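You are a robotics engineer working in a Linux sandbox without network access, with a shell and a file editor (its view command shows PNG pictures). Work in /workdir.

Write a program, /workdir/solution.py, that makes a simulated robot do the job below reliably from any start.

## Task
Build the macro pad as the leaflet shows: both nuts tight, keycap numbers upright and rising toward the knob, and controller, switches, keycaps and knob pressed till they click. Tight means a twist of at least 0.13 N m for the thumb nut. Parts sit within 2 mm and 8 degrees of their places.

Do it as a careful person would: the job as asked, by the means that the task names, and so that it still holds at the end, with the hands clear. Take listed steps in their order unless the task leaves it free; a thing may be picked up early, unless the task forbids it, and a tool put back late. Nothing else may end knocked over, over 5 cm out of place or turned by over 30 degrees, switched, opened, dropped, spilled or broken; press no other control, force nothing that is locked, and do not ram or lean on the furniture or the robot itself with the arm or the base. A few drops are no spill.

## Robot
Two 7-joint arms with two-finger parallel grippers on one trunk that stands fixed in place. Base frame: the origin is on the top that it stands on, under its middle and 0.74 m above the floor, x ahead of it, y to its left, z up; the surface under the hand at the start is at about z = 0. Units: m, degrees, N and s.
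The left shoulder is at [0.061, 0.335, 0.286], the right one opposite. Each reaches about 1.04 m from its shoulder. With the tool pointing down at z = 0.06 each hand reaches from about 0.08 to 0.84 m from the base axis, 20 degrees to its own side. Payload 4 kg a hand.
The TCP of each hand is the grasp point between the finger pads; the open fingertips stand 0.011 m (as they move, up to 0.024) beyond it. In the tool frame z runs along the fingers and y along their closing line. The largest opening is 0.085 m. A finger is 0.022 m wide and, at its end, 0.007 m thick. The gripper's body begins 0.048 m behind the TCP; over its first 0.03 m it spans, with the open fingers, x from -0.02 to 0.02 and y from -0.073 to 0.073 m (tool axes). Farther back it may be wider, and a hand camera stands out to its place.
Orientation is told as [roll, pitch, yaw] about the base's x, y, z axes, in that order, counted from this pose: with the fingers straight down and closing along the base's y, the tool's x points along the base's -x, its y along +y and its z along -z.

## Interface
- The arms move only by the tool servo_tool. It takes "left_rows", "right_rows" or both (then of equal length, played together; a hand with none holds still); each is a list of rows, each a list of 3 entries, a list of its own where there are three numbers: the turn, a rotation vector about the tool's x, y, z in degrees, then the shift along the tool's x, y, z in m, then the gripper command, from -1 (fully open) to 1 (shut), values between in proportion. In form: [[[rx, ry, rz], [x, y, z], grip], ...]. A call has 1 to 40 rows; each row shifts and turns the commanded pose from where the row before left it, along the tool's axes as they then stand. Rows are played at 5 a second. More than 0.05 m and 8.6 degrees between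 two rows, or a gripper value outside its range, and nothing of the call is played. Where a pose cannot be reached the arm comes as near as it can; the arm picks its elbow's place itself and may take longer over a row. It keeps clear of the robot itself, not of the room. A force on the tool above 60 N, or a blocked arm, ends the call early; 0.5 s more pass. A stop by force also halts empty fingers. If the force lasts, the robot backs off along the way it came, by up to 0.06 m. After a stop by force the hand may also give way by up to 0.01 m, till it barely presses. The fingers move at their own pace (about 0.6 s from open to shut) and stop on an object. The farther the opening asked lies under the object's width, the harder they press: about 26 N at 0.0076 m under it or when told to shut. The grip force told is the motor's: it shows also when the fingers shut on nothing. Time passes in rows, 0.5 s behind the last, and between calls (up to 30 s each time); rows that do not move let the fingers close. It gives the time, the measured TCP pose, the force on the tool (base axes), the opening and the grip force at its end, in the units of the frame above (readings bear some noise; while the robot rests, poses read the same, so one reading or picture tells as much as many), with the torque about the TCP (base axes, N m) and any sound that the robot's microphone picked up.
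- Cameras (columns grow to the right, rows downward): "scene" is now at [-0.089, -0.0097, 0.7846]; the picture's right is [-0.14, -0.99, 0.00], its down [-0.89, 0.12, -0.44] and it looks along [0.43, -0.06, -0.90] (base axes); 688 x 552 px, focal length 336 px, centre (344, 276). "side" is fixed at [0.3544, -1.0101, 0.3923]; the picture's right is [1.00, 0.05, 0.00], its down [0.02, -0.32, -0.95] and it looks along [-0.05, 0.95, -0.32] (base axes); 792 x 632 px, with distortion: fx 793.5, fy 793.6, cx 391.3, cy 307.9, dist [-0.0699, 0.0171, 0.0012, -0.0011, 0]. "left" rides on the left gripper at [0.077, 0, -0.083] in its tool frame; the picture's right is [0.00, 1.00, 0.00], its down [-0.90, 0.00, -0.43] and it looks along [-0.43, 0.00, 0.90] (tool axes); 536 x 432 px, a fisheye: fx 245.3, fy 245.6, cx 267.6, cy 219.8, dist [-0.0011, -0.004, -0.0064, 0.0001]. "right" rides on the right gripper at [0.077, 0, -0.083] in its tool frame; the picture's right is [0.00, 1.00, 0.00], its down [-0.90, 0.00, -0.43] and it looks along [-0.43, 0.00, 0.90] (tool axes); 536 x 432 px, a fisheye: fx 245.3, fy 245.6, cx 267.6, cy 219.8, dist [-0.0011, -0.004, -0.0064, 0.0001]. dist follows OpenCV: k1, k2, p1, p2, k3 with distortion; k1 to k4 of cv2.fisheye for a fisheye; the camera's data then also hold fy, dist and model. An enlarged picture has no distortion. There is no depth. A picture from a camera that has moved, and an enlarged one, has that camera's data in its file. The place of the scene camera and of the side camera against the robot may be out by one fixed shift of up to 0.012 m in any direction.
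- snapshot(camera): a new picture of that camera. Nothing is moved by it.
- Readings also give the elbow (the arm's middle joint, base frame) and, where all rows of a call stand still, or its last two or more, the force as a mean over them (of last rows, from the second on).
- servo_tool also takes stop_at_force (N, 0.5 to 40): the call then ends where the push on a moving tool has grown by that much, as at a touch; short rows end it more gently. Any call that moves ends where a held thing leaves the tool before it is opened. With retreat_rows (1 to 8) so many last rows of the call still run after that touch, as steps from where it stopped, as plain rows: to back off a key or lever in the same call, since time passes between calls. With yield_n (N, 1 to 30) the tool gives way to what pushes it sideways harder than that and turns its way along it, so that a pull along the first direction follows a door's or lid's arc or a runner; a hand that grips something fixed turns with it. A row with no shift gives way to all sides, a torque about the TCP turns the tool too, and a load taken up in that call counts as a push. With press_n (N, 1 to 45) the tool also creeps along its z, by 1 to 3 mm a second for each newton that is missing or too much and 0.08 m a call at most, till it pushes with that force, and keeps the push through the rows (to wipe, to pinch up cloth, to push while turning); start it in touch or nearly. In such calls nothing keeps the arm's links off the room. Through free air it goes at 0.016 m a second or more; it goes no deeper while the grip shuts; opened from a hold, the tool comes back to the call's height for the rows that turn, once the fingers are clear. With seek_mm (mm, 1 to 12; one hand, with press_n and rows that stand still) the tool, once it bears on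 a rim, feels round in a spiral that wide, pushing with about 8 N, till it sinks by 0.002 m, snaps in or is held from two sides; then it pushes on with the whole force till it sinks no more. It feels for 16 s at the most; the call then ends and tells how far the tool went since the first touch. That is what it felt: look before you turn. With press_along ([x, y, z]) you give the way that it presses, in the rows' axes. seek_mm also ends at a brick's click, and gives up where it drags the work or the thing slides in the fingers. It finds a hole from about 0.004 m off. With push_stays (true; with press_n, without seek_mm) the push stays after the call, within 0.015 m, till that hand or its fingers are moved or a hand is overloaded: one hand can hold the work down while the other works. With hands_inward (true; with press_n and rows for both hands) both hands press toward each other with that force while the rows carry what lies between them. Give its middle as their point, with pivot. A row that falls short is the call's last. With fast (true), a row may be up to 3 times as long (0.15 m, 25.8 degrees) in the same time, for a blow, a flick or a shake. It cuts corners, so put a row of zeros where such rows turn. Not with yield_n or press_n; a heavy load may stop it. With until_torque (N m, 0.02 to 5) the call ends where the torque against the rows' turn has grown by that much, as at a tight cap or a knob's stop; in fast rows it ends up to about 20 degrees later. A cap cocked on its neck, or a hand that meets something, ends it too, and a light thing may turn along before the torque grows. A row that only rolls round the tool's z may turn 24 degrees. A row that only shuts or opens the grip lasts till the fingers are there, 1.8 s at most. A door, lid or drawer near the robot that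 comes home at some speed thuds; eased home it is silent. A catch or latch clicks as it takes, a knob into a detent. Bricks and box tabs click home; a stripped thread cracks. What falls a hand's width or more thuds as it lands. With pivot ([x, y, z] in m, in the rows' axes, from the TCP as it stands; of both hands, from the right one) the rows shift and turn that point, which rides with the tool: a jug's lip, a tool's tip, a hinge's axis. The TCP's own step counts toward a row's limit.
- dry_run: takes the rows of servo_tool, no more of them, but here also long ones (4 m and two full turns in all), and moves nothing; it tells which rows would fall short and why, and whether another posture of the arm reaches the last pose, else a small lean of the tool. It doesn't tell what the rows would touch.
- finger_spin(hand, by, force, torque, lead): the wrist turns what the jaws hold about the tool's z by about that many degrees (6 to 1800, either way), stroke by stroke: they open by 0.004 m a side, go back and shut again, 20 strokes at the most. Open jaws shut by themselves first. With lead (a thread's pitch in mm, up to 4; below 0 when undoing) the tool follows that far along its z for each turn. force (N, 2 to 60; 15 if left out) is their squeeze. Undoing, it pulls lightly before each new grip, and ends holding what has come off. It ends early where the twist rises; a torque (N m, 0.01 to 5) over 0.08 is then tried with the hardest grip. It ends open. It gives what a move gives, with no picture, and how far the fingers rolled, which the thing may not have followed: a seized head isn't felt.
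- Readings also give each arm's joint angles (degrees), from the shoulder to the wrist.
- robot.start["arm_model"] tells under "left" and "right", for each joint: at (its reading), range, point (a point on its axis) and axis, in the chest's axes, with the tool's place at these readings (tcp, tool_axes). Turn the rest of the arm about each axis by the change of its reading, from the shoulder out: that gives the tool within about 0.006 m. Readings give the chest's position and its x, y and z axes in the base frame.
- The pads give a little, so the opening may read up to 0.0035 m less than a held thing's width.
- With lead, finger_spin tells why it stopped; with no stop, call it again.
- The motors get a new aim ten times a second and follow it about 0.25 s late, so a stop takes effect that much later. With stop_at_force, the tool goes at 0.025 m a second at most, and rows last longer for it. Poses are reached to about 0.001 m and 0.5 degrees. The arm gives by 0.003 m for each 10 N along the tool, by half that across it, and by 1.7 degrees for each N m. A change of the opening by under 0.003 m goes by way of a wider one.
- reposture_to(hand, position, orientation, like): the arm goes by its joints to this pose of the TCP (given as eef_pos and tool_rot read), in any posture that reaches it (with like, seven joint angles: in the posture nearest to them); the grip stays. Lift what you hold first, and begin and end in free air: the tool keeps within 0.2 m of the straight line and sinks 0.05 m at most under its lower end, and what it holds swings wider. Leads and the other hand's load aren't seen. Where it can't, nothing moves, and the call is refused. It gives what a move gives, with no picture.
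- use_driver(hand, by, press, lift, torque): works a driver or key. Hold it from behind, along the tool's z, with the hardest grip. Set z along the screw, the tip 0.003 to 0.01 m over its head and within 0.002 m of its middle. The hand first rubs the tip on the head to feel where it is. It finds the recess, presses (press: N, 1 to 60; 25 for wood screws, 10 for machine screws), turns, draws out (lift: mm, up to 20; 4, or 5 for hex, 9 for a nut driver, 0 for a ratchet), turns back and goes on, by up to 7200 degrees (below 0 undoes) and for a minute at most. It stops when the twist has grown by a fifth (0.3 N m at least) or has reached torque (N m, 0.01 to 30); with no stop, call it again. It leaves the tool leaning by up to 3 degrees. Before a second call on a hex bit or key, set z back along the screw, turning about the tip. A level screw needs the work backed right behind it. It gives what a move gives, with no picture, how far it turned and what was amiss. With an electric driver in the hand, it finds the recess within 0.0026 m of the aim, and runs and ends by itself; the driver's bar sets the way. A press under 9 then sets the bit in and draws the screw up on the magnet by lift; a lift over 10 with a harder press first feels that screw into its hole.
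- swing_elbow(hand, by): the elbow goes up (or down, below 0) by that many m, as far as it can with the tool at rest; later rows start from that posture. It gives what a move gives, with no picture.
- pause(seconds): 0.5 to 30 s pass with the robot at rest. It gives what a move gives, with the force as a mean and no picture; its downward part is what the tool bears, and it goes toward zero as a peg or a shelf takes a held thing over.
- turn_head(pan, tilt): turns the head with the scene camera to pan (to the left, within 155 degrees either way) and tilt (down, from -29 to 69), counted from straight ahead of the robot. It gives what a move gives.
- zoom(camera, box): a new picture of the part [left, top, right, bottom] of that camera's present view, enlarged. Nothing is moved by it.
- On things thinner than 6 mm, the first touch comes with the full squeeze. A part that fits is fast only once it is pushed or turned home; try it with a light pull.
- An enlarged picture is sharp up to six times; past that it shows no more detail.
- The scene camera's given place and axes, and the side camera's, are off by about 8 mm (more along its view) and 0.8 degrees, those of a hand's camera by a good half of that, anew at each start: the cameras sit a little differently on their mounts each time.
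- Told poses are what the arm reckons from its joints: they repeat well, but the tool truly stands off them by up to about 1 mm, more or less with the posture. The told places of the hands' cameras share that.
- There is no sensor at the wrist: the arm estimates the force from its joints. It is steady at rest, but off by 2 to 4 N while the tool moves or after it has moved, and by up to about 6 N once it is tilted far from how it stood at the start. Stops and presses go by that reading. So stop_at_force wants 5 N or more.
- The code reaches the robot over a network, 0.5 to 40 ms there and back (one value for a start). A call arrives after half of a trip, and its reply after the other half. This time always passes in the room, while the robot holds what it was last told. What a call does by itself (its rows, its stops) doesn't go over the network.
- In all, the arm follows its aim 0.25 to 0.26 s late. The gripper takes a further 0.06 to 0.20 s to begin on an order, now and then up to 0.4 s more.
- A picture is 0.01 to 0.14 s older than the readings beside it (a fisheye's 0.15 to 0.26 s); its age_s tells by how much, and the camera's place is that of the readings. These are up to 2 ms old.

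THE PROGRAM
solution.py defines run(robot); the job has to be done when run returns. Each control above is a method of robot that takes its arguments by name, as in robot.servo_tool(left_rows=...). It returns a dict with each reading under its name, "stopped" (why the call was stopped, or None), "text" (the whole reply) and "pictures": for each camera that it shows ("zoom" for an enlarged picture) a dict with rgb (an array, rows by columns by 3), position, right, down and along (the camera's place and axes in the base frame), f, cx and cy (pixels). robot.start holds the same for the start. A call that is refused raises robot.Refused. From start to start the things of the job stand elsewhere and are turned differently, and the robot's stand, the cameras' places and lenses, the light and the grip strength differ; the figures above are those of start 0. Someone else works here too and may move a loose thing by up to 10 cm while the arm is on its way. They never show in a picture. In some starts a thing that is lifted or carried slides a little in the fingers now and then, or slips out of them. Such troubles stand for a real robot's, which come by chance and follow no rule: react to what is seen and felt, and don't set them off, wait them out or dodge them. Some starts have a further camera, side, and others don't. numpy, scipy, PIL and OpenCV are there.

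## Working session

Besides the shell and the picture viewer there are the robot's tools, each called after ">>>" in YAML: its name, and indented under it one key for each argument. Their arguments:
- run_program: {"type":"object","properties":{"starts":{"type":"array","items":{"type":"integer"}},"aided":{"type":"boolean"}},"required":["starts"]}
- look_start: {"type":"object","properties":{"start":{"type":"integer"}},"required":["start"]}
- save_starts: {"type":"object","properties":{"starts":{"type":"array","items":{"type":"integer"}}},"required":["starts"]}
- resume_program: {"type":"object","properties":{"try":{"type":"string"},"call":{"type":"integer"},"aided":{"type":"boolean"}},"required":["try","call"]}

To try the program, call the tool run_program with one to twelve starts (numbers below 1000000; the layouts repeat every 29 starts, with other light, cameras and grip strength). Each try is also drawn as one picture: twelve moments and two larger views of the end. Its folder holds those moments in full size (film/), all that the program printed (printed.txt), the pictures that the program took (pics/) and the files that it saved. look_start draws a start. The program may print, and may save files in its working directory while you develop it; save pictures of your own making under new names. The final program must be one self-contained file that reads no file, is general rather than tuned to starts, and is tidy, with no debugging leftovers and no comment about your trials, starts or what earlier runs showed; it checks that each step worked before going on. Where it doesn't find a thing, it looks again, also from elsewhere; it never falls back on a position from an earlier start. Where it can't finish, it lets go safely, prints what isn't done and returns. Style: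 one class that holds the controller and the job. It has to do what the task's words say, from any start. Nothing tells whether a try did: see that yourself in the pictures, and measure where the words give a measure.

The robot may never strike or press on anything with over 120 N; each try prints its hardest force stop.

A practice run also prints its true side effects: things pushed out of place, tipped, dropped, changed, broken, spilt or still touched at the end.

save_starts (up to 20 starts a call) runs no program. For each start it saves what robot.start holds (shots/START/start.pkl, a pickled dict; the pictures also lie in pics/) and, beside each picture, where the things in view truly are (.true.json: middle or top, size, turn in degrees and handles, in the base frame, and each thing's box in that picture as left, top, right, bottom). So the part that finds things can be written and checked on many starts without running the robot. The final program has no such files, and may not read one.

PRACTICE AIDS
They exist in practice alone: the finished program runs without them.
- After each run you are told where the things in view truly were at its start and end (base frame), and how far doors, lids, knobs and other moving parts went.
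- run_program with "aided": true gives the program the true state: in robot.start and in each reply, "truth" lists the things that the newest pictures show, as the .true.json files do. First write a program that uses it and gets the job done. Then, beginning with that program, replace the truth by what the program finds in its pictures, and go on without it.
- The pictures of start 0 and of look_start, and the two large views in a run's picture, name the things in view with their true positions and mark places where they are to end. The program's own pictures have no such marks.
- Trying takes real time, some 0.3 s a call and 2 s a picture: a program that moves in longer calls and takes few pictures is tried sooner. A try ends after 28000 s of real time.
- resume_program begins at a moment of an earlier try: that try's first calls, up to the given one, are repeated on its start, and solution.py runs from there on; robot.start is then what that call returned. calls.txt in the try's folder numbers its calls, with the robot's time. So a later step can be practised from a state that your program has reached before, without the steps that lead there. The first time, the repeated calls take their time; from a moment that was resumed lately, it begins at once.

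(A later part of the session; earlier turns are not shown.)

```bash
cd /workdir; cat src/p0_head.py src/p1_shapes.py src/p2_parts.py
```

```text
"""Builds the macro pad: board, plate, nuts, controller, switches, keycaps and knob, in that order.

Every part is found by its colour, measured by fitting an edge model to hand camera pictures,
measured again in the fingers, and led to its seat by what the same camera sees of the seat.
Lengths are in m, but the shapes of the parts are written in mm.
"""
import functools
import itertools
from types import SimpleNamespace as Record

import cv2
import numpy as np
from scipy.sparse.csgraph import dijkstra
from scipy.spatial.transform import Rotation

MM = 0.001
UP = np.array([0.0, 0.0, 1.0])
TABLE_LOW, TABLE_HIGH = (-0.12, -0.85), (0.9, 0.85)  # the stretch of the base frame's x and y that is searched


# ---------------------------------------------------------------- poses (4 x 4 matrices)

def shift(x=0.0, y=0.0, z=0.0):
    pose = np.eye(4)
    pose[:3, 3] = x, y, z
    return pose


def turn(axis, degrees):
    i, j = {"x": (1, 2), "y": (2, 0), "z": (0, 1)}[axis]
    c, s = np.cos(np.radians(degrees)), np.sin(np.radians(degrees))
    pose = np.eye(4)
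    pose[i, i], pose[i, j], pose[j, i], pose[j, j] = c, -s, s, c
    return pose


def frame(axes, origin):
    pose = np.eye(4)
    pose[:3, :3], pose[:3, 3] = axes, origin
    return pose


def inverse(pose):
    return frame(pose[:3, :3].T, -pose[:3, :3].T @ pose[:3, 3])


def apply(pose, points):
    return np.asarray(points) @ pose[:3, :3].T + pose[:3, 3]


def moved(pose, step):
    """The pose shifted by step[:3] and turned about its own origin by the rotation vector step[3:]."""
    return frame(Rotation.from_rotvec(step[3:]).as_matrix() @ pose[:3, :3], pose[:3, 3] + step[:3])


def difference(pose, other):
    """The step that takes `other` to `pose`."""
    return np.r_[pose[:3, 3] - other[:3, 3], Rotation.from_matrix(pose[:3, :3] @ other[:3, :3].T).as_rotvec()]


def raised(pose, height):
    return shift(z=height) @ pose


def distance(pose, other):
    return float(np.linalg.norm(pose[:3, 3] - other[:3, 3]))


def angle(pose, other):
    return float(np.degrees(np.arccos(np.clip((np.sum(pose[:3, :3] * other[:3, :3]) - 1) / 2, -1, 1))))


def tilt(pose):
    return float(np.degrees(np.arccos(np.clip(pose[2, 2], -1, 1))))


def heading(pose):
    return float(np.degrees(np.arctan2(pose[1, 0], pose[0, 0])))


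def levelled(pose):
    """The pose laid flat on the table."""
    return shift(*pose[:2, 3]) @ turn("z", heading(pose))


def unit(vectors):
    return vectors / np.maximum(np.linalg.norm(vectors, axis=-1, keepdims=True), 1e-12)


# ---------------------------------------------------------------- shapes

def oblong(half_x, half_y, cut=0.0, at=(0, 0)):
    """Counterclockwise outline of a rectangle, with its corners cut off if asked."""
    x, y = half_x, half_y
    half = [(x, -y + cut), (x, y - cut), (x - cut, y), (-x + cut, y)] if cut else [(x, -y), (x, y)]
    return np.vstack([half, np.negative(half)]) + at


def ring(radius, at=(0, 0), sides=24, start=0.0):
    angles = np.radians(start) + np.arange(sides) * 2 * np.pi / sides
    return radius * np.c_[np.cos(angles), np.sin(angles)] + at


def solid(colour, lower, z0, z1, upper=None, edges="bst"):
    """A convex body between two outlines. The edges that show: bottom, top, and sharp or round sides."""
    low = np.c_[lower, np.full(len(lower), z0)] * MM
    high = np.c_[lower if upper is None else upper, np.full(len(lower), z1)] * MM
    low_next, high_next = np.roll(low, -1, 0), np.roll(high, -1, 0)
    sides = unit(np.cross(low_next - low, high - low))
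    tops = np.tile(UP, (len(low), 1))
    kinds = {"b": (low, low_next, sides, -tops, False), "t": (high, high_next, sides, tops, False),
             "s": (low, high, sides, np.roll(sides, 1, 0), False), "r": (low, high, sides, np.roll(sides, 1, 0), True)}
    planes = np.vstack([np.c_[sides, -np.sum(sides * low, 1)], [0, 0, 1, -z1 * MM], [0, 0, -1, z0 * MM]])
    return Record(colour=colour, lines=[kinds[kind] for kind in edges], planes=planes, corners=np.vstack([low, high]))


def block(x0, x1, y0, y1, top, bottom=0.0):
    """An upright box, given in m."""
    return solid(None, np.array([(x1, y0), (x1, y1), (x0, y1), (x0, y0)]) / MM, bottom / MM, top / MM, edges="t")


def mark(colour, outline, z, facing=1):
    """An outline drawn on a flat face, or the rim of a hole in it."""
    points = np.c_[outline, np.full(len(outline), z)] * MM
    normals = np.tile(UP * facing, (len(points), 1))
    return Record(colour=colour, lines=[(points, np.roll(points, -1, 0), normals, normals, False)],
                  planes=None, corners=points)


def placed(pieces, pose):
    """The pieces, moved by the pose."""
    axes, result = pose[:3, :3].T, []
    for piece in pieces:
        lines = [(apply(pose, starts), apply(pose, ends), firsts @ axes, seconds @ axes, rounded)
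                 for starts, ends, firsts, seconds, rounded in piece.lines]
        result.append(Record(colour=piece.colour, lines=lines, corners=apply(pose, piece.corners),
                             planes=None if piece.planes is None else piece.planes @ inverse(pose)))
    return result


def edge_model(pieces, spacing):
    """Points along the pieces' edges, each with its direction and the normals of the faces beside it."""
    rows = []
    for piece in pieces:
        for starts, ends, firsts, seconds, rounded in piece.lines:
            counts = np.linalg.norm(ends - starts, axis=1) / (spacing * MM)
            counts = np.maximum(1, np.minimum(counts, 20 + counts / 4) + 0.37).astype(int)
            line = np.repeat(np.arange(len(counts)), counts)
            share = (np.arange(len(line)) - (np.cumsum(counts) - counts)[line] + 0.5) / counts[line]
            steps = (ends - starts)[line]
            rows.append(np.c_[starts[line] + share[:, None] * steps, unit(steps), firsts[line], seconds[line],
                              np.full(len(line), rounded)])
    rows = np.vstack(rows)
    bodies = [piece for piece in pieces if piece.planes is not None]
    return Record(pieces=pieces, points=rows[:, :3], along=rows[:, 3:6], first=rows[:, 6:9], second=rows[:, 9:12],
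                  rounded=rows[:, 12] > 0, planes=np.vstack([body.planes for body in bodies]),
                  starts=np.cumsum([0] + [len(body.planes) for body in bodies[:-1]]),
                  corners=np.vstack([body.corners for body in bodies]))


def hidden(model, points, eye):
    """Which points the model's bodies hide from the eye (all in the model's frame)."""
    outside = points @ model.planes[:, :3].T + model.planes[:, 3] + 0.04 * MM
    rate = (eye - points) @ model.planes[:, :3].T
    crossing = -outside / np.where(np.abs(rate) < 1e-12, 1e-12, rate)
    enter = np.maximum.reduceat(np.where(rate < 0, crossing, 0.0), model.starts, axis=1)
    leave = np.minimum.reduceat(np.where(rate >= 0, crossing, 1.0), model.starts, axis=1)
    return (enter < leave).any(1)


def gaps(model, points):
    """About how far each point lies outside the model's bodies."""
    outside = points @ model.planes[:, :3].T + model.planes[:, 3]
    return np.maximum.reduceat(outside, model.starts, axis=1).min(1)

# ---------------------------------------------------------------- the kit
# The pad's frame: x toward the knob, y away from the yellow stripe, z up from the table.

KEYS = [(-47.625 + 19.05 * i, y) for i, y in enumerate((-6, -2, 3, 6, 3, -2))]
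STUDS = [(-76, 5), (76, 5)]
CAP_COLOURS = ("red", "orange", "yellow", "green", "blue", "purple")
BOARD_LEVEL, PLATE_LEVEL, PLATE_TOP = 18.0, 19.6, 24.55
PITCH = 0.8 * MM


def base_shape():
    pieces = [solid("dark", oblong(131, 30, 0.8), 0, 10, edges="t"),
              mark("yellow", oblong(126.5, 2.2, at=(0, -26.5)), 11.2)]
    for x, y in ((-119, 16), (0, 17), (119, 16)):
        pieces += [solid("yellow", ring(3.55, (x, way * y), 6, 30), 11, 18) for way in (-1, 1)]
    for at in STUDS:
        pieces += [solid("yellow", ring(5.55, at, 6, 30), 11, 18), solid("grey", ring(2.5, at, 16), 18, 33, edges="r"),
                   solid("grey", ring(2.5, at, 16), 33, 34, ring(1.5, at, 16), edges="t")]
    return edge_model(pieces, 1.0)


def board_shape():
    pieces = [solid("green", oblong(126, 22), 0, 1.6)]
    pieces += [mark(None, ring(2.85, at, 16), 1.6) for at in STUDS + KEYS]
    pieces += [solid("dark", oblong(2.15, 17.2, at=(-112 + x, 0)), 1.6, 6.6) for x in (-7.62, 7.62)]
    pieces += [solid("grey", oblong(6, 6, at=(112, 0)), 1.6, 8.1), solid("grey", ring(3, (112, 0)), 8.1, 21, edges="r"),
               solid("grey", ring(3, (112, 0)), 21, 21.8, ring(2, (112, 0)), edges="t")]
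    return edge_model(pieces, 1.0)


def plate_shape():
    pieces = [solid("grey", oblong(87, 22), 0, 5)]
    pieces += [mark("wood", oblong(7.1, 7.1, at=at), 5) for at in KEYS]
    pieces += [mark("wood", ring(2.8, at, 16), 5) for at in STUDS]
    return edge_model(pieces, 1.0)


def nut_shape():
    return edge_model([solid("yellow", ring(6.2, sides=16), 0, 2.5, edges="br"),
                       solid("yellow", ring(9, sides=16), 2.5, 11.5, edges="brt"),
                       solid("yellow", ring(9, sides=16), 11.5, 12, ring(8.5, sides=16), edges="t"),
                       mark(None, ring(2.55, sides=16), 12), mark(None, ring(2.55, sides=16), 0, -1)], 0.7)


def controller_shape():
    pieces = [solid("blue", oblong(9, 16.45), 6.4, 8), solid("dark", oblong(3.5, 3.5, at=(0, -3)), 8, 9),
              solid("grey", oblong(4.4, 3.45, 0.7, at=(0, 13.9)), 8, 11, edges="bt")]
    for x in (-7.62, 7.62):
        pieces += [solid("dark", oblong(1.25, 15.25, at=(x, 0)), 4, 6.4, edges="b"),
                   solid(None, oblong(0.4, 14.4, at=(x, 0)), 0, 4, edges="")]
        pieces += [mark(None, oblong(0.42, 0.42, at=(x, 2.54 * (i - 5.5))), 8.9) for i in range(12)]
    return edge_model(pieces, 0.7)


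def switch_shape():
    return edge_model([solid("dark", ring(2, sides=12), -7.7, -4.9, edges="br"),
                       solid("dark", oblong(6.4, 6.4), -4.9, 0, oblong(6.95, 6.95), edges="bs"),
                       solid("grey", oblong(7.8, 7.8, 0.7), 0, 1, edges="bt"),
                       solid("grey", oblong(6.95, 6.95, 0.55), 1, 6.5, oblong(5.8, 5.8, 0.55), edges="bt"),
                       mark("red", oblong(3, 3), 6.6),
                       solid("red", oblong(2.04, 0.67), 6.6, 10.25, edges="st"),
                       solid("red", oblong(0.67, 2.04), 6.6, 10.25, edges="st")], 0.6)


def keycap_shape(colour):
    return edge_model([solid(colour, oblong(9.07, 9.07, 0.7), 0, 11.1, oblong(7.5, 7.5, 0.7), edges="br"),
                       solid(colour, oblong(7.5, 7.5, 0.7), 11.1, 11.7, oblong(7.04, 7.04, 0.5), edges="t")], 0.6)


def knob_shape():
    """Its side mirrors the table, all but a band down the middle."""
    return edge_model([solid("wood", ring(10), 0, 15, edges="brt"), solid("grey", ring(10), 15, 16, ring(9), edges="t"),
                       solid("grey", ring(5.5), 0, 15, edges=""), solid("grey", ring(10), 0, 1, edges=""),
                       mark(None, ring(3.2, sides=16), 0, -1)], 0.7)


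def finger_reach(opening):
    """How far the fingertips stand beyond the TCP at this opening."""
    return np.sqrt((59.4 * MM) ** 2 - (opening / 2 - 4.9 * MM) ** 2) - 35.1 * MM


def pads_shape(opening):
    """The two finger pads in the tool's frame."""
    arc = np.radians([0, 30, 60, 90])
    corner = np.c_[7.4 + 3.6 * np.cos(arc), 3.6 * np.sin(arc) - 3.6]
    outline = np.vstack([(11, -37.2), corner, corner[::-1] * (-1, 1), (-11, -37.2)])
    pad = [solid(None, outline, 0, 1.57, edges="bt"), solid(None, outline, 1.57, 6.6, edges="")]
    for way in (-1, 1):
        pad += placed([mark(None, oblong(3.3, 18, at=(-3.3 * way, -19.2)), 11)], turn("y", 90 * way))
    place = shift(y=-opening / 2, z=finger_reach(opening)) @ turn("x", 90)
    return edge_model(placed(pad, place) + placed(pad, turn("z", 180) @ place), 0.8)


def fingers_shape(opening):
    """The gripper as plain blocks in the tool's frame: the pads, their thicker backs and the body."""
    inner, tip = opening / 2, finger_reach(opening)
    finger = [block(-0.011, 0.011, inner, inner + 0.007, tip, tip - 0.038),
              block(-0.008, 0.008, inner, inner + 0.014, tip - 0.007, tip - 0.038),
              block(-0.016, 0.016, inner + 0.003, inner + 0.04, tip - 0.038, -0.08)]
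    body = block(-0.02, 0.02, -0.073, 0.073, -0.048, -0.078)
    return edge_model(finger + placed(finger, turn("z", 180)) + [body], 2.0)


@functools.cache
def fingertips(opening):
    """Points on the fingers' ends, in the tool's frame."""
    points = fingers_shape(opening).points
    return points[points[:, 2] > -0.005]


def faces(across, half_width, half_length, x=0.0):
    """Two opposite faces of a part that may be gripped: across which heading, their size, and where along its x."""
    return Record(across=across, width=2 * half_width * MM, half_length=half_length * MM, x=x * MM)


def make_part(name, model, colours, area, lies, likeness, sides, band, lowest, seats, entry, slack, top, **more):
    """What the robot knows of a kind of part (mm and degrees).

    colours, area: how it shows from above. lies: how it can rest, as (heading of the tilt's axis, tilt).
    likeness: the turn after which its shape is the same. band: the heights between which the pads hold it.
    lowest: how low on it the fingertips may be. entry: how far above its seat it first meets it.
    slack: the least and the most that it may be above its seat when let go. top: where to press on it.
    taper: how its faces slope. clear: the share of its edges that a picture must show.
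    started: the height under which it is surely in its seat. calm: the tilts at which it may be laid down.
    slope: how far from level the line across the gripped faces may be. firm: the least hold that will do.
    """
    restings = [turn("x", by) @ turn("z", -about) for about, by in lies]
    restings = [raised(pose, -apply(pose, model.corners)[:, 2].min()) for pose in restings]
    low, high = model.corners.min(0), model.corners.max(0)
    usual = dict(long=False, round=False, legend=False, clicks=False, taper=0, clear=0.58, started=(entry - 1) * MM,
                 calm=(0, 18), slope=0.15, firm=0.08)
    return Record(**{**usual, **more}, name=name, model=model, colours=colours, area=area, restings=restings,
                  likeness=likeness, sides=sides, band=np.multiply(band, MM), lowest=lowest * MM,
                  middle=(low + high) / 2, radius=np.linalg.norm(high - low) / 2, entry=entry * MM,
                  seats=[shift(*np.multiply(seat, MM)) for seat in seats], slack=np.multiply(slack, MM),
                  top=np.multiply(top, MM))


def make_kit():
    """The parts. `board_end` is the board as gripped by its sockets or encoder, to be laid across the base."""
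    flat, board = dict(long=True, clear=0.68, started=6 * MM, calm=(0, 0)), board_shape()
    return Record(
        base=make_part("base", base_shape(), ("dark", "yellow"), 15700, [(0, 0)], 360, [], (1, 10), 1,
                       [], 0, (0, 0), (0, 0, 11), long=True, clear=0.55),
        board=make_part("board", board, ("green",), 11000, [(0, 0)], 360, [faces(90, 22, 60)], (0, 1.6), -4,
                        [(0, 0, BOARD_LEVEL)], 16, (-1, 4), (0, 0, 1.6), firm=0.62, **flat),
        board_end=make_part("board", board, ("green",), 11000, [(0, 0)], 360,
                            [faces(90, 17.2, 10, -112), faces(0, 9.8, 10, -112), faces(0, 6, 5, 112), faces(90, 6, 5, 112)],
                            (1.6, 6.6), 2.1, itertools.product((-37, 37), (-90, -20, 20, 90), [11]), 25, (0, 0),
                            (0, 0, 1.6), firm=0.2, **flat),
        plate=make_part("plate", plate_shape(), ("grey",), 7600, [(0, 0)], 360, [faces(90, 22, 45)], (0, 5), 0.8,
                        [(0, 0, PLATE_LEVEL)], 14.4, (-1, 4), (0, -10, 5), slope=0.5, **flat),
        nut=make_part("nut", nut_shape(), ("yellow",), 260, [(0, 0), (11.25, 90), (0, 180)], 22.5,
                      [faces(by, 8.83, 1.7) for by in np.arange(11.25, 180, 22.5)], (2.5, 11.5), 2.5,
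                      [(*at, PLATE_TOP) for at in STUDS], 9.5, (0, 4), (0, 0, 12),
                      round=True, started=6.5 * MM, clear=0.55),
        controller=make_part("controller", controller_shape(), ("blue",), 480,
                             [(0, 0), (0, 180), (90, 101), (270, 101)], 360, [faces(0, 9, 11), faces(90, 16.9, 6)],
                             (4.5, 8), 4, [(-112, 0, BOARD_LEVEL + 2.6)], 4, (1.5, 2), (0, -2, 9), clicks=True),
        switch=make_part("switch", switch_shape(), ("grey", "red"), 250, [(0, by) for by in (0, 31.3, 74, 110, 136)],
                         90, [faces(0, 7.8, 7), faces(90, 7.8, 7)], (0, 1), -2.2, [(*at, PLATE_TOP) for at in KEYS],
                         8, (2, 4), (0, 0, 10.25), clicks=True, taper=11.8, started=5 * MM, clear=0.52, calm=(26, 33)),
        caps=[make_part(f"keycap F{i + 1}", keycap_shape(colour), (colour,), 330, [(0, 0), (0, 97.8), (0, 180)], 90,
                        [faces(0, 9, 7), faces(90, 9, 7)], (1, 11.7), 2, [(*KEYS[i], PLATE_TOP + 6.5)], 4, (1.5, 2),
                        (0, 0, 11.7), clicks=True, taper=7.8, legend=True)
              for i, colour in enumerate(CAP_COLOURS)],
        knob=make_part("knob", knob_shape(), ("grey",), 260, [(0, 0), (0, 90), (0, 180)], 15,
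                       [faces(by, 9.9, 1.3) for by in np.arange(7.5, 180, 15)], (1, 15), 3, [(112, 0, BOARD_LEVEL + 12)],
                       10, (2.5, 3.5), (0, 0, 16), clicks=True, round=True, clear=0.5))
```

```bash
cd /workdir; cat src/p3a_vision.py src/p3b_find.py
```

```text
# ---------------------------------------------------------------- pictures and model fitting

def make_view(picture, pose=None):
    """A pinhole picture with its camera pose (x right, y down, z along) and a smoothed copy."""
    if pose is None:
        pose = camera_pose(picture)
    rgb = np.ascontiguousarray(picture["rgb"][:, :, :3])
    tone = cv2.GaussianBlur(rgb.astype(np.float32), (0, 0), 0.9)
    return Record(rgb=rgb, tone=tone, pose=pose, f=picture["f"], covers=[],
                  centre=np.array([picture["cx"], picture["cy"]]) - 0.5, size=np.array(rgb.shape[1::-1]))


def camera_pose(picture):
    axes = np.array([picture["right"], picture["down"], picture["along"]], float).T
    return frame(Rotation.from_matrix(axes).as_matrix(), picture["position"])


def project(view, points):
    seen = apply(inverse(view.pose), points)
    return seen[..., :2] / np.maximum(seen[..., 2:], 1e-3) * view.f + view.centre


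def on_level(view, pixels, z):
    """Where the pixels' rays meet the level plane at height z."""
    flat = (np.asarray(pixels, float) - view.centre) / view.f
    rays = np.concatenate([flat, np.ones_like(flat[..., :1])], -1) @ view.pose[:3, :3].T
    return view.pose[:3, 3] + rays * (z - view.pose[2, 3]) / np.minimum(rays[..., 2:], -0.05)


def sample(image, pixels):
    pixels = pixels.astype(np.float32)
    return cv2.remap(image, pixels[..., 0], pixels[..., 1], cv2.INTER_LINEAR, borderMode=cv2.BORDER_REPLICATE)


def visible_edges(model, pose, view, most=700):
    """The edge points that the view should show: their indices, pixels and normals in the picture."""
    eye = apply(inverse(pose), view.pose[:3, 3])
    sight = unit(eye - model.points)
    first, second = np.sum(sight * model.first, 1), np.sum(sight * model.second, 1)
    shown = np.where(model.rounded, first * second < 0, np.maximum(first, second) > 0.03)
    pixels = project(view, apply(pose, model.points))
    shown &= ((pixels > 4) & (pixels < view.size - 5)).all(1) & (np.abs(np.sum(sight * model.along, 1)) < 0.97)
    index = np.flatnonzero(shown)
    index = index[np.linspace(0, len(index) - 1, min(len(index), most)).astype(int)]
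    index = index[~hidden(model, model.points[index], eye)]
    for cover, place in view.covers:
        back = inverse(place)
        index = index[~hidden(cover, apply(back @ pose, model.points[index]), apply(back, view.pose[:3, 3]))]
    ahead = project(view, apply(pose, model.points[index] + 0.1 * MM * model.along[index]))
    along = unit(ahead - pixels[index])
    return index, pixels[index], np.c_[-along[:, 1], along[:, 0]]


def nearest_edges(view, pixels, normals, reach):
    """For each point the offset along its normal to the likeliest edge in the picture, and its clearness."""
    steps = np.arange(-int(2.5 * reach) - 3, int(2.5 * reach) + 4)
    line = pixels[:, None] + steps[None, :, None] * normals[:, None]
    side = 1.5 * np.c_[normals[:, 1], -normals[:, 0]][:, None]
    profile = sum(sample(view.tone, line + k * side) for k in (-1, 0, 1)) / 3
    slope = np.linalg.norm(profile[:, 2:] - profile[:, :-2], axis=2) / 2
    before, peak, after = slope[:, :-2], slope[:, 1:-1], slope[:, 2:]
    offset = steps[2:-2] + np.clip((after - before) / (2 * np.maximum(2 * peak - before - after, 1e-6)), -0.5, 0.5)
    faint = 0.045 * (profile[:, 2:-2].mean(2) + 25)
    clear = np.where((peak >= before) & (peak > after), peak ** 2 / (peak ** 2 + faint ** 2), 0.0)
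    best = np.argmax(clear * np.exp(-0.5 * (offset / reach) ** 2), axis=1)
    rows = np.arange(len(pixels))
    return offset[rows, best], clear[rows, best]


def edge_terms(model, pose, view, reach, most=700):
    """Offsets to the picture's edges, their weights, and how they change with a step of the pose."""
    index, pixels, normals = visible_edges(model, pose, view, most)
    if not len(index):
        return np.zeros(0), np.zeros(0), np.zeros((0, 6)), np.zeros((0, 3))
    offset, clear = nearest_edges(view, pixels, normals, reach)
    points = apply(pose, model.points[index])
    seen = apply(inverse(view.pose), points)
    slope = np.c_[normals, -np.sum(normals * seen[:, :2], 1) / seen[:, 2]] * view.f / seen[:, 2:]
    slope = slope @ view.pose[:3, :3].T
    weight = clear * np.exp(-0.5 * (offset / reach) ** 2)
    return offset, weight, np.c_[slope, np.cross(points - pose[:3, 3], slope)], points


def fit(model, pose, views, leeway, reaches=(8, 5, 3, 2, 1.3), axes=np.eye(3)):
    """Pulls the model onto the views' edges. `leeway` is how far off it may be: along the axes (mm) and about them."""
    prior, spread = pose, np.r_[np.multiply(leeway[:3], MM), np.radians(leeway[3:])]
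    scaled = np.kron(np.eye(2), axes) / spread
    stiffness = scaled @ scaled.T
    for reach in reaches:
        for _ in range(4):
            matrix, pull = stiffness.copy(), stiffness @ difference(prior, pose)
            for view in views:
                offset, weight, slopes, _ = edge_terms(model, pose, view, reach)
                weight = weight / (4 * reach ** 2)
                matrix += slopes.T @ (slopes * weight[:, None])
                pull += slopes.T @ (offset * weight)
            step = np.linalg.solve(matrix, pull)
            pose = moved(pose, step)
            if np.abs(step[:3]).max() < 0.01 * MM * reach and np.abs(step[3:]).max() < 0.0005 * reach:
                break
    return pose


def match(model, pose, views, reach=1.5, most=700):
    """The share of the model's visible edges that the views bear out."""
    weights = np.concatenate([edge_terms(model, pose, view, reach, most)[1] for view in views])
    return float(weights.sum() / max(len(weights), 40))


def support(model, pose, views):
    """How strongly the views speak for a pose, to compare poses: edges that show count for it, missing ones against."""
    return float(sum(np.sum(edge_terms(model, pose, view, 1.5, 3000)[1] - 0.3) for view in views))


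def coarser(view, factor):
    """The view with so many times fewer pixels to a side."""
    tone = cv2.resize(view.tone, None, fx=1 / factor, fy=1 / factor, interpolation=cv2.INTER_AREA)
    return Record(tone=tone, pose=view.pose, f=view.f / factor, covers=view.covers,
                  centre=(view.centre + 0.5) / factor - 0.5, size=np.array(tone.shape[1::-1]))


def search(model, starts, views, leeway, factor, axes=np.eye(3), most=20):
    """Fits the model from the likeliest of many starts, first in coarser views, and gives the best pose."""
    rough = [coarser(view, factor) for view in views]
    starts = sorted(starts, key=lambda start: -match(model, start, rough, 3, 150))[:most]
    poses = [fit(model, start, rough, leeway, (5, 3, 2, 1.3), axes) for start in starts]
    poses = sorted(poses, key=lambda pose: -match(model, pose, rough))[:most // 4]
    poses = [fit(model, pose, views, leeway, (5, 3, 2, 1.3), axes) for pose in poses]
    return max(poses, key=lambda pose: support(model, pose, views))



# ---------------------------------------------------------------- finding parts by colour
# A tint is log(red / green), log(green / blue) and a little of log(green), less that of the table's wood.

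TINTS = {"wood": (0, 0, 0), "brown": (0.11, 0.12, -0.08), "grey": (-0.16, -0.27, 0.04), "dark": (-0.19, -0.3, -0.14),
         "red": (0.66, -0.08, -0.12), "orange": (0.4, 0.4, -0.06), "yellow": (0.05, 0.74, -0.02),
         "green": (-0.76, 0.13, -0.04), "blue": (-0.42, -0.68, -0.08), "purple": (0.15, -0.7, -0.09)}
LEVELS = (0, 0.01, 0.022)  # the heights at which a small part may lie: on the table, on a tray, on the pad


def add_tints(view):
    logs = np.log(view.tone + 5)
    tint = np.dstack([logs[..., 0] - logs[..., 1], logs[..., 1] - logs[..., 2], 0.18 * logs[..., 1]])
    few = np.ascontiguousarray(tint[::4, ::4])
    places = on_level(view, 4 * np.dstack(np.indices(few.shape[:2])[::-1]), 0)
    woody = (np.abs(few[..., :2] - (0.16, 0.28)) < (0.17, 0.18)).all(2)
    between_walls = woody & (np.abs(places[..., :2] - (0.2, -0.2)) < (0.22, 0.58)).all(2)
    woody = between_walls if between_walls.sum() > 0.1 * woody.sum() else woody
    wood = np.zeros_like(few) + (np.median(few[woody], 0) if woody.any() else np.float32([0.14, 0.26, 0.8]))
    for limit, blur in ((0.14, 20), (0.1, 12), (0.07, 8)):
        near = (np.linalg.norm((few - wood)[..., :2], axis=2) < limit).astype(np.float32)
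        total = cv2.GaussianBlur(few * near[..., None], (0, 0), blur) + 0.01 * wood
        wood = total / (cv2.GaussianBlur(near, (0, 0), blur)[..., None] + 0.01)
    view.tint = tint - cv2.resize(wood, tuple(view.size))
    view.sharpness = cv2.dilate(np.hypot(*np.gradient(logs[..., 1])), np.ones((5, 5), np.uint8))
    return view


def unlike(tint, colour):
    """From 0 where the tint is that of the colour to 1 where it is quite another."""
    wanted = np.float32(TINTS[colour])
    return np.minimum(np.linalg.norm(tint - wanted, axis=-1) / (0.22 + 0.5 * np.linalg.norm(wanted[:2])), 1)


def gain(tint, colour):
    """How much better the colour explains the tint than the bare table does."""
    return np.minimum(unlike(tint, "wood"), unlike(tint, "brown")) - unlike(tint, colour)


def ground_plan(view, level, cell):
    """The view's tints as from straight above, on a grid of places, and which of these the view shows."""
    seen = on_level(view, np.array([(0, 0), (0, 1), (1, 0), (1, 1)]) * view.size, level)
    low, high = (np.clip(bound, TABLE_LOW, TABLE_HIGH) for bound in (seen.min(0)[:2], seen.max(0)[:2]))
    x, y = np.meshgrid(*(np.arange(a, b + 2 * cell, cell) for a, b in zip(low, high)), indexing="ij")
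    places = np.dstack([x, y, np.full_like(x, level)])
    pixels = project(view, places)
    return Record(places=places, tint=sample(view.tint, pixels), shown=((pixels > 0) & (pixels < view.size - 1)).all(2))


def spots(part, view):
    """Places with a patch of the part's colours and size, each with a score and a heading, the best first."""
    cell = 3 * MM if part.long else 1.5 * MM
    plan = ground_plan(view, 0.01, cell)
    gains = np.max([gain(plan.tint, colour) for colour in part.colours], axis=0) * plan.shown
    gains = np.maximum(gains, 0).astype(np.float32)
    half = np.abs(part.model.corners[:, :2]).max(0) if part.long else np.full(2, np.sqrt(part.area) / 2 * MM)
    steps = np.arange(-int(1.1 * half[0] / cell) - 8, int(1.1 * half[0] / cell) + 9) * cell
    grid = np.stack(np.meshgrid(steps, steps, indexing="ij"), -1)
    headings, scores = range(0, 180, 3) if part.long else [0], []
    for by in headings:
        beyond = (np.abs(grid @ turn("z", by)[:2, :2]) - half).max(2)
        inner, border = beyond < -1 * MM, (beyond > 3.5 * MM) & (beyond < 10 * MM)
        kernel = inner / inner.sum() - border / border.sum()
        scores.append(cv2.filter2D(gains, -1, kernel.astype(np.float32), borderType=cv2.BORDER_CONSTANT))
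    best, which = np.max(scores, 0), np.argmax(scores, 0)
    best *= cv2.erode(np.uint8(plan.shown), np.ones((19, 19), np.uint8), borderValue=0)
    peaks = (best == cv2.dilate(best, np.ones((15, 15), np.uint8))) & (best > 0.13)
    found = [Record(place=plan.places[i, j], score=float(best[i, j]), heading=headings[which[i, j]])
             for i, j in zip(*np.nonzero(peaks))]
    return sorted(found, key=lambda spot: -spot.score)


def window(view, point, half, count):
    """A square part of the view round a point, `half` m to each side, with its gain for each colour."""
    scale = count / 2 / (half * view.f / apply(inverse(view.pose), point)[2])
    corner = project(view, point) - count / 2 / scale
    tint = cv2.warpAffine(view.tint, np.c_[scale * np.eye(2), -scale * corner], (count, count))
    return Record(pose=view.pose, f=view.f * scale, centre=(view.centre - corner) * scale, count=count,
                  gains=[gain(tint, colour) for colour in TINTS])


def paint(model, pose, view, shape):
    """The number of the colour that the model would show at each pixel; -1 where it has none."""
    canvas = np.full(shape, -1, np.int32)
    eye = apply(inverse(pose), view.pose[:3, 3])
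    coloured = [piece for piece in model.pieces if piece.colour]
    for piece in sorted(coloured, key=lambda piece: -abs(piece.corners[:, 2].mean().round(6) - eye[2])):
        outline = cv2.convexHull(np.int32(8 * project(view, apply(pose, piece.corners))))
        cv2.fillConvexPoly(canvas, outline, list(TINTS).index(piece.colour), cv2.LINE_8, 3)
    return canvas


def colour_fit(part, pose, patch, margin):
    """The pose, slid by up to `margin` pixels to where the part's colours fit the window best, and how well."""
    inner = Record(pose=patch.pose, f=patch.f, centre=patch.centre - margin)
    canvas = paint(part.model, pose, inner, (patch.count - 2 * margin,) * 2)
    scores = np.zeros((2 * margin + 1,) * 2, np.float32)
    for number in np.unique(canvas[canvas >= 0]):
        scores += cv2.matchTemplate(patch.gains[number], np.float32(canvas == number), cv2.TM_CCORR)
    _, total, _, at = cv2.minMaxLoc(scores)
    middle = apply(pose, part.middle)
    slid = on_level(patch, project(patch, middle) + at - margin, middle[2])
    return Record(pose=shift(*(slid - middle)) @ pose, total=total, share=total / max(np.sum(canvas >= 0), 1))


def recognise(part, spot, wide, close):
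    """The part's pose at the spot, from a wide and a close view, and how well the edges bear it out."""
    room = (0.025 if part.long else 0.012)
    patch = window(wide, spot.place, part.radius + room, 200 if part.long else 80)
    margin = int(patch.count / 2 * 0.7 * room / (part.radius + room))
    guesses, leaders = [], []
    for resting in part.restings:
        level, own = abs(resting[2, 2]) > 0.99, []
        for by in (0, 180) if part.long else np.arange(0, part.likeness if level else 360, 15):
            pose = raised(turn("z", spot.heading + by) @ resting, 0.008 * part.long)
            middle = apply(pose, part.middle)
            place = on_level(wide, project(wide, spot.place), middle[2])
            own.append(colour_fit(part, shift(*(place - middle)) @ pose, patch, margin))
        own.sort(key=lambda guess: -guess.total)
        leaders, guesses = leaders + own[:1], guesses + own[1:]
    guesses = leaders + sorted(guesses, key=lambda guess: -guess.total)[:7]
    results, fullest = [], max(1, *(guess.total for guess in leaders))
    for guess, level in itertools.product(guesses, (0, 0.015) if part.long else LEVELS):
        sight = close.pose[:3, 3] - guess.pose[:3, 3]
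        pose = shift(*sight * level / sight[2]) @ guess.pose
        if part.long:
            starts = [pose @ shift(x * MM) @ turn("x", by) for x in range(-12, 13, 4) for by in (0, -15, 15)]
            starts.append(fit(part.model, pose, [close], (20, 20, 10, 10, 10, 10), (14, 8, 5)))
            pose = search(part.model, starts, [close], (10, 10, 8, 8, 8, 8), 2, most=8)
        else:
            pose = fit(part.model, pose, [close], (5, 5, 2, 4, 4, 15), (14, 8, 5, 3, 2, 1.3))
        colours, lowest = colour_fit(part, pose, patch, 1), apply(pose, part.model.corners)[:, 2].min()
        afloat = 0 if part.long else min(20 * abs(lowest), 0.08) + 40 * max(-lowest - 3 * MM, 0)
        results.append(Record(pose=pose, colours=colours.share, patch=patch, support=support(part.model, pose, [close]),
                              score=colours.total / fullest - afloat))
    strongest = max(1, *(result.support for result in results))
    best = max(results, key=lambda result: result.score + 0.6 * result.support / strongest)
    best.edges = match(part.model, best.pose, [close])
    sight, lowest = close.pose[:3, 3] - best.pose[:3, 3], apply(best.pose, part.model.corners)[:, 2].min()
    best.pose = shift(*sight * max(-lowest, 0) / sight[2]) @ best.pose
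    return best


def read_legend(pose, view):
    """The keycap's pose turned so that its x runs along the writing, and by how much that way wins."""
    steps = np.arange(-5.9, 6, 0.2)
    x, y = np.meshgrid(steps, steps)
    top = np.dstack([x, y, np.full_like(x, 11.7)]) * MM
    letter = (x > -4.35) & (y > -2.43) & (y < 3.24) & ((x < -3.1) | (x < -0.15) & ((y > 2.25) | (abs(y - 0.08) < 0.46)))
    letter = cv2.GaussianBlur(np.float32(letter), (0, 0), 1)[12:50, 4:31]
    scores = []
    for by in range(0, 360, 90):
        face = sample(view.tone, project(view, apply(pose @ turn("z", by), top)))
        ink = np.linalg.norm(face - np.median(face, axis=(0, 1)), axis=2).astype(np.float32)
        scores.append(cv2.matchTemplate(ink[8:54, :35], letter, cv2.TM_CCOEFF_NORMED).max())
    return pose @ turn("z", 90 * np.argmax(scores)), float(np.diff(np.sort(scores))[-1])


def measure_room(view):
    """Walls, the leaflet and other tall things, as solids, from a view of the whole table."""
    plan = ground_plan(view, 0, 4 * MM)
    x, y = plan.places[..., 0], plan.places[..., 1]
    wood = cv2.morphologyEx(np.uint8((unlike(plan.tint, "wood") < 0.55) & plan.shown), cv2.MORPH_OPEN, np.ones((3, 3)))
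    lefts, backs = np.where(wood, y, 0).max(1), np.where(wood, x, 0).max(0)
    left, back = np.percentile(lefts[lefts > 0], 60), np.percentile(backs[backs > 0], 70)
    tall = (wood == 0) & (x > 0.42) & (x < back - 0.02) & (y < left - 0.02) & plan.shown
    tall = cv2.morphologyEx(np.uint8(tall), cv2.MORPH_OPEN, np.ones((22, 22)), borderValue=0)
    count, numbers = cv2.connectedComponents(tall)
    lean = turn("z", -90) @ turn("x", 60)
    sheet = edge_model(placed([solid(None, oblong(213, 152, at=(0, 152)), -2, 0, edges="t")], lean), 4)
    solids = [block(-1, 2, left, left + 1, 2), block(back - 0.02, back + 1, -2, 2, 2)]
    for number in range(1, count):
        patch = numbers == number
        front = patch & (x < x[patch].min() + 0.07)
        starts = [shift(x[patch].min() + ahead, (y[front].min() + y[front].max()) / 2) for ahead in (0, 0.025, 0.05)]
        poses = [fit(sheet, start, [view], (30, 30, 12, 0.5, 0.5, 10), (12, 8, 5, 3, 2, 1.3)) for start in starts]
        pose, half = max(poses, key=lambda pose: match(sheet, pose, [view])), 213
        if match(sheet, pose, [view]) > 0.6:
            pose = levelled(frame(pose[:3, :3], on_level(view, project(view, pose[:3, 3]), 0)))
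        else:
            pose, half = shift(x[patch].min(), (y[patch].min() + y[patch].max()) / 2), np.ptp(y[patch]) / 2 / MM
        solids += placed([solid(None, oblong(90, half, at=(90, 0)), 0, 263, oblong(14, half, at=(166, 0)))], pose)
    return solids
```

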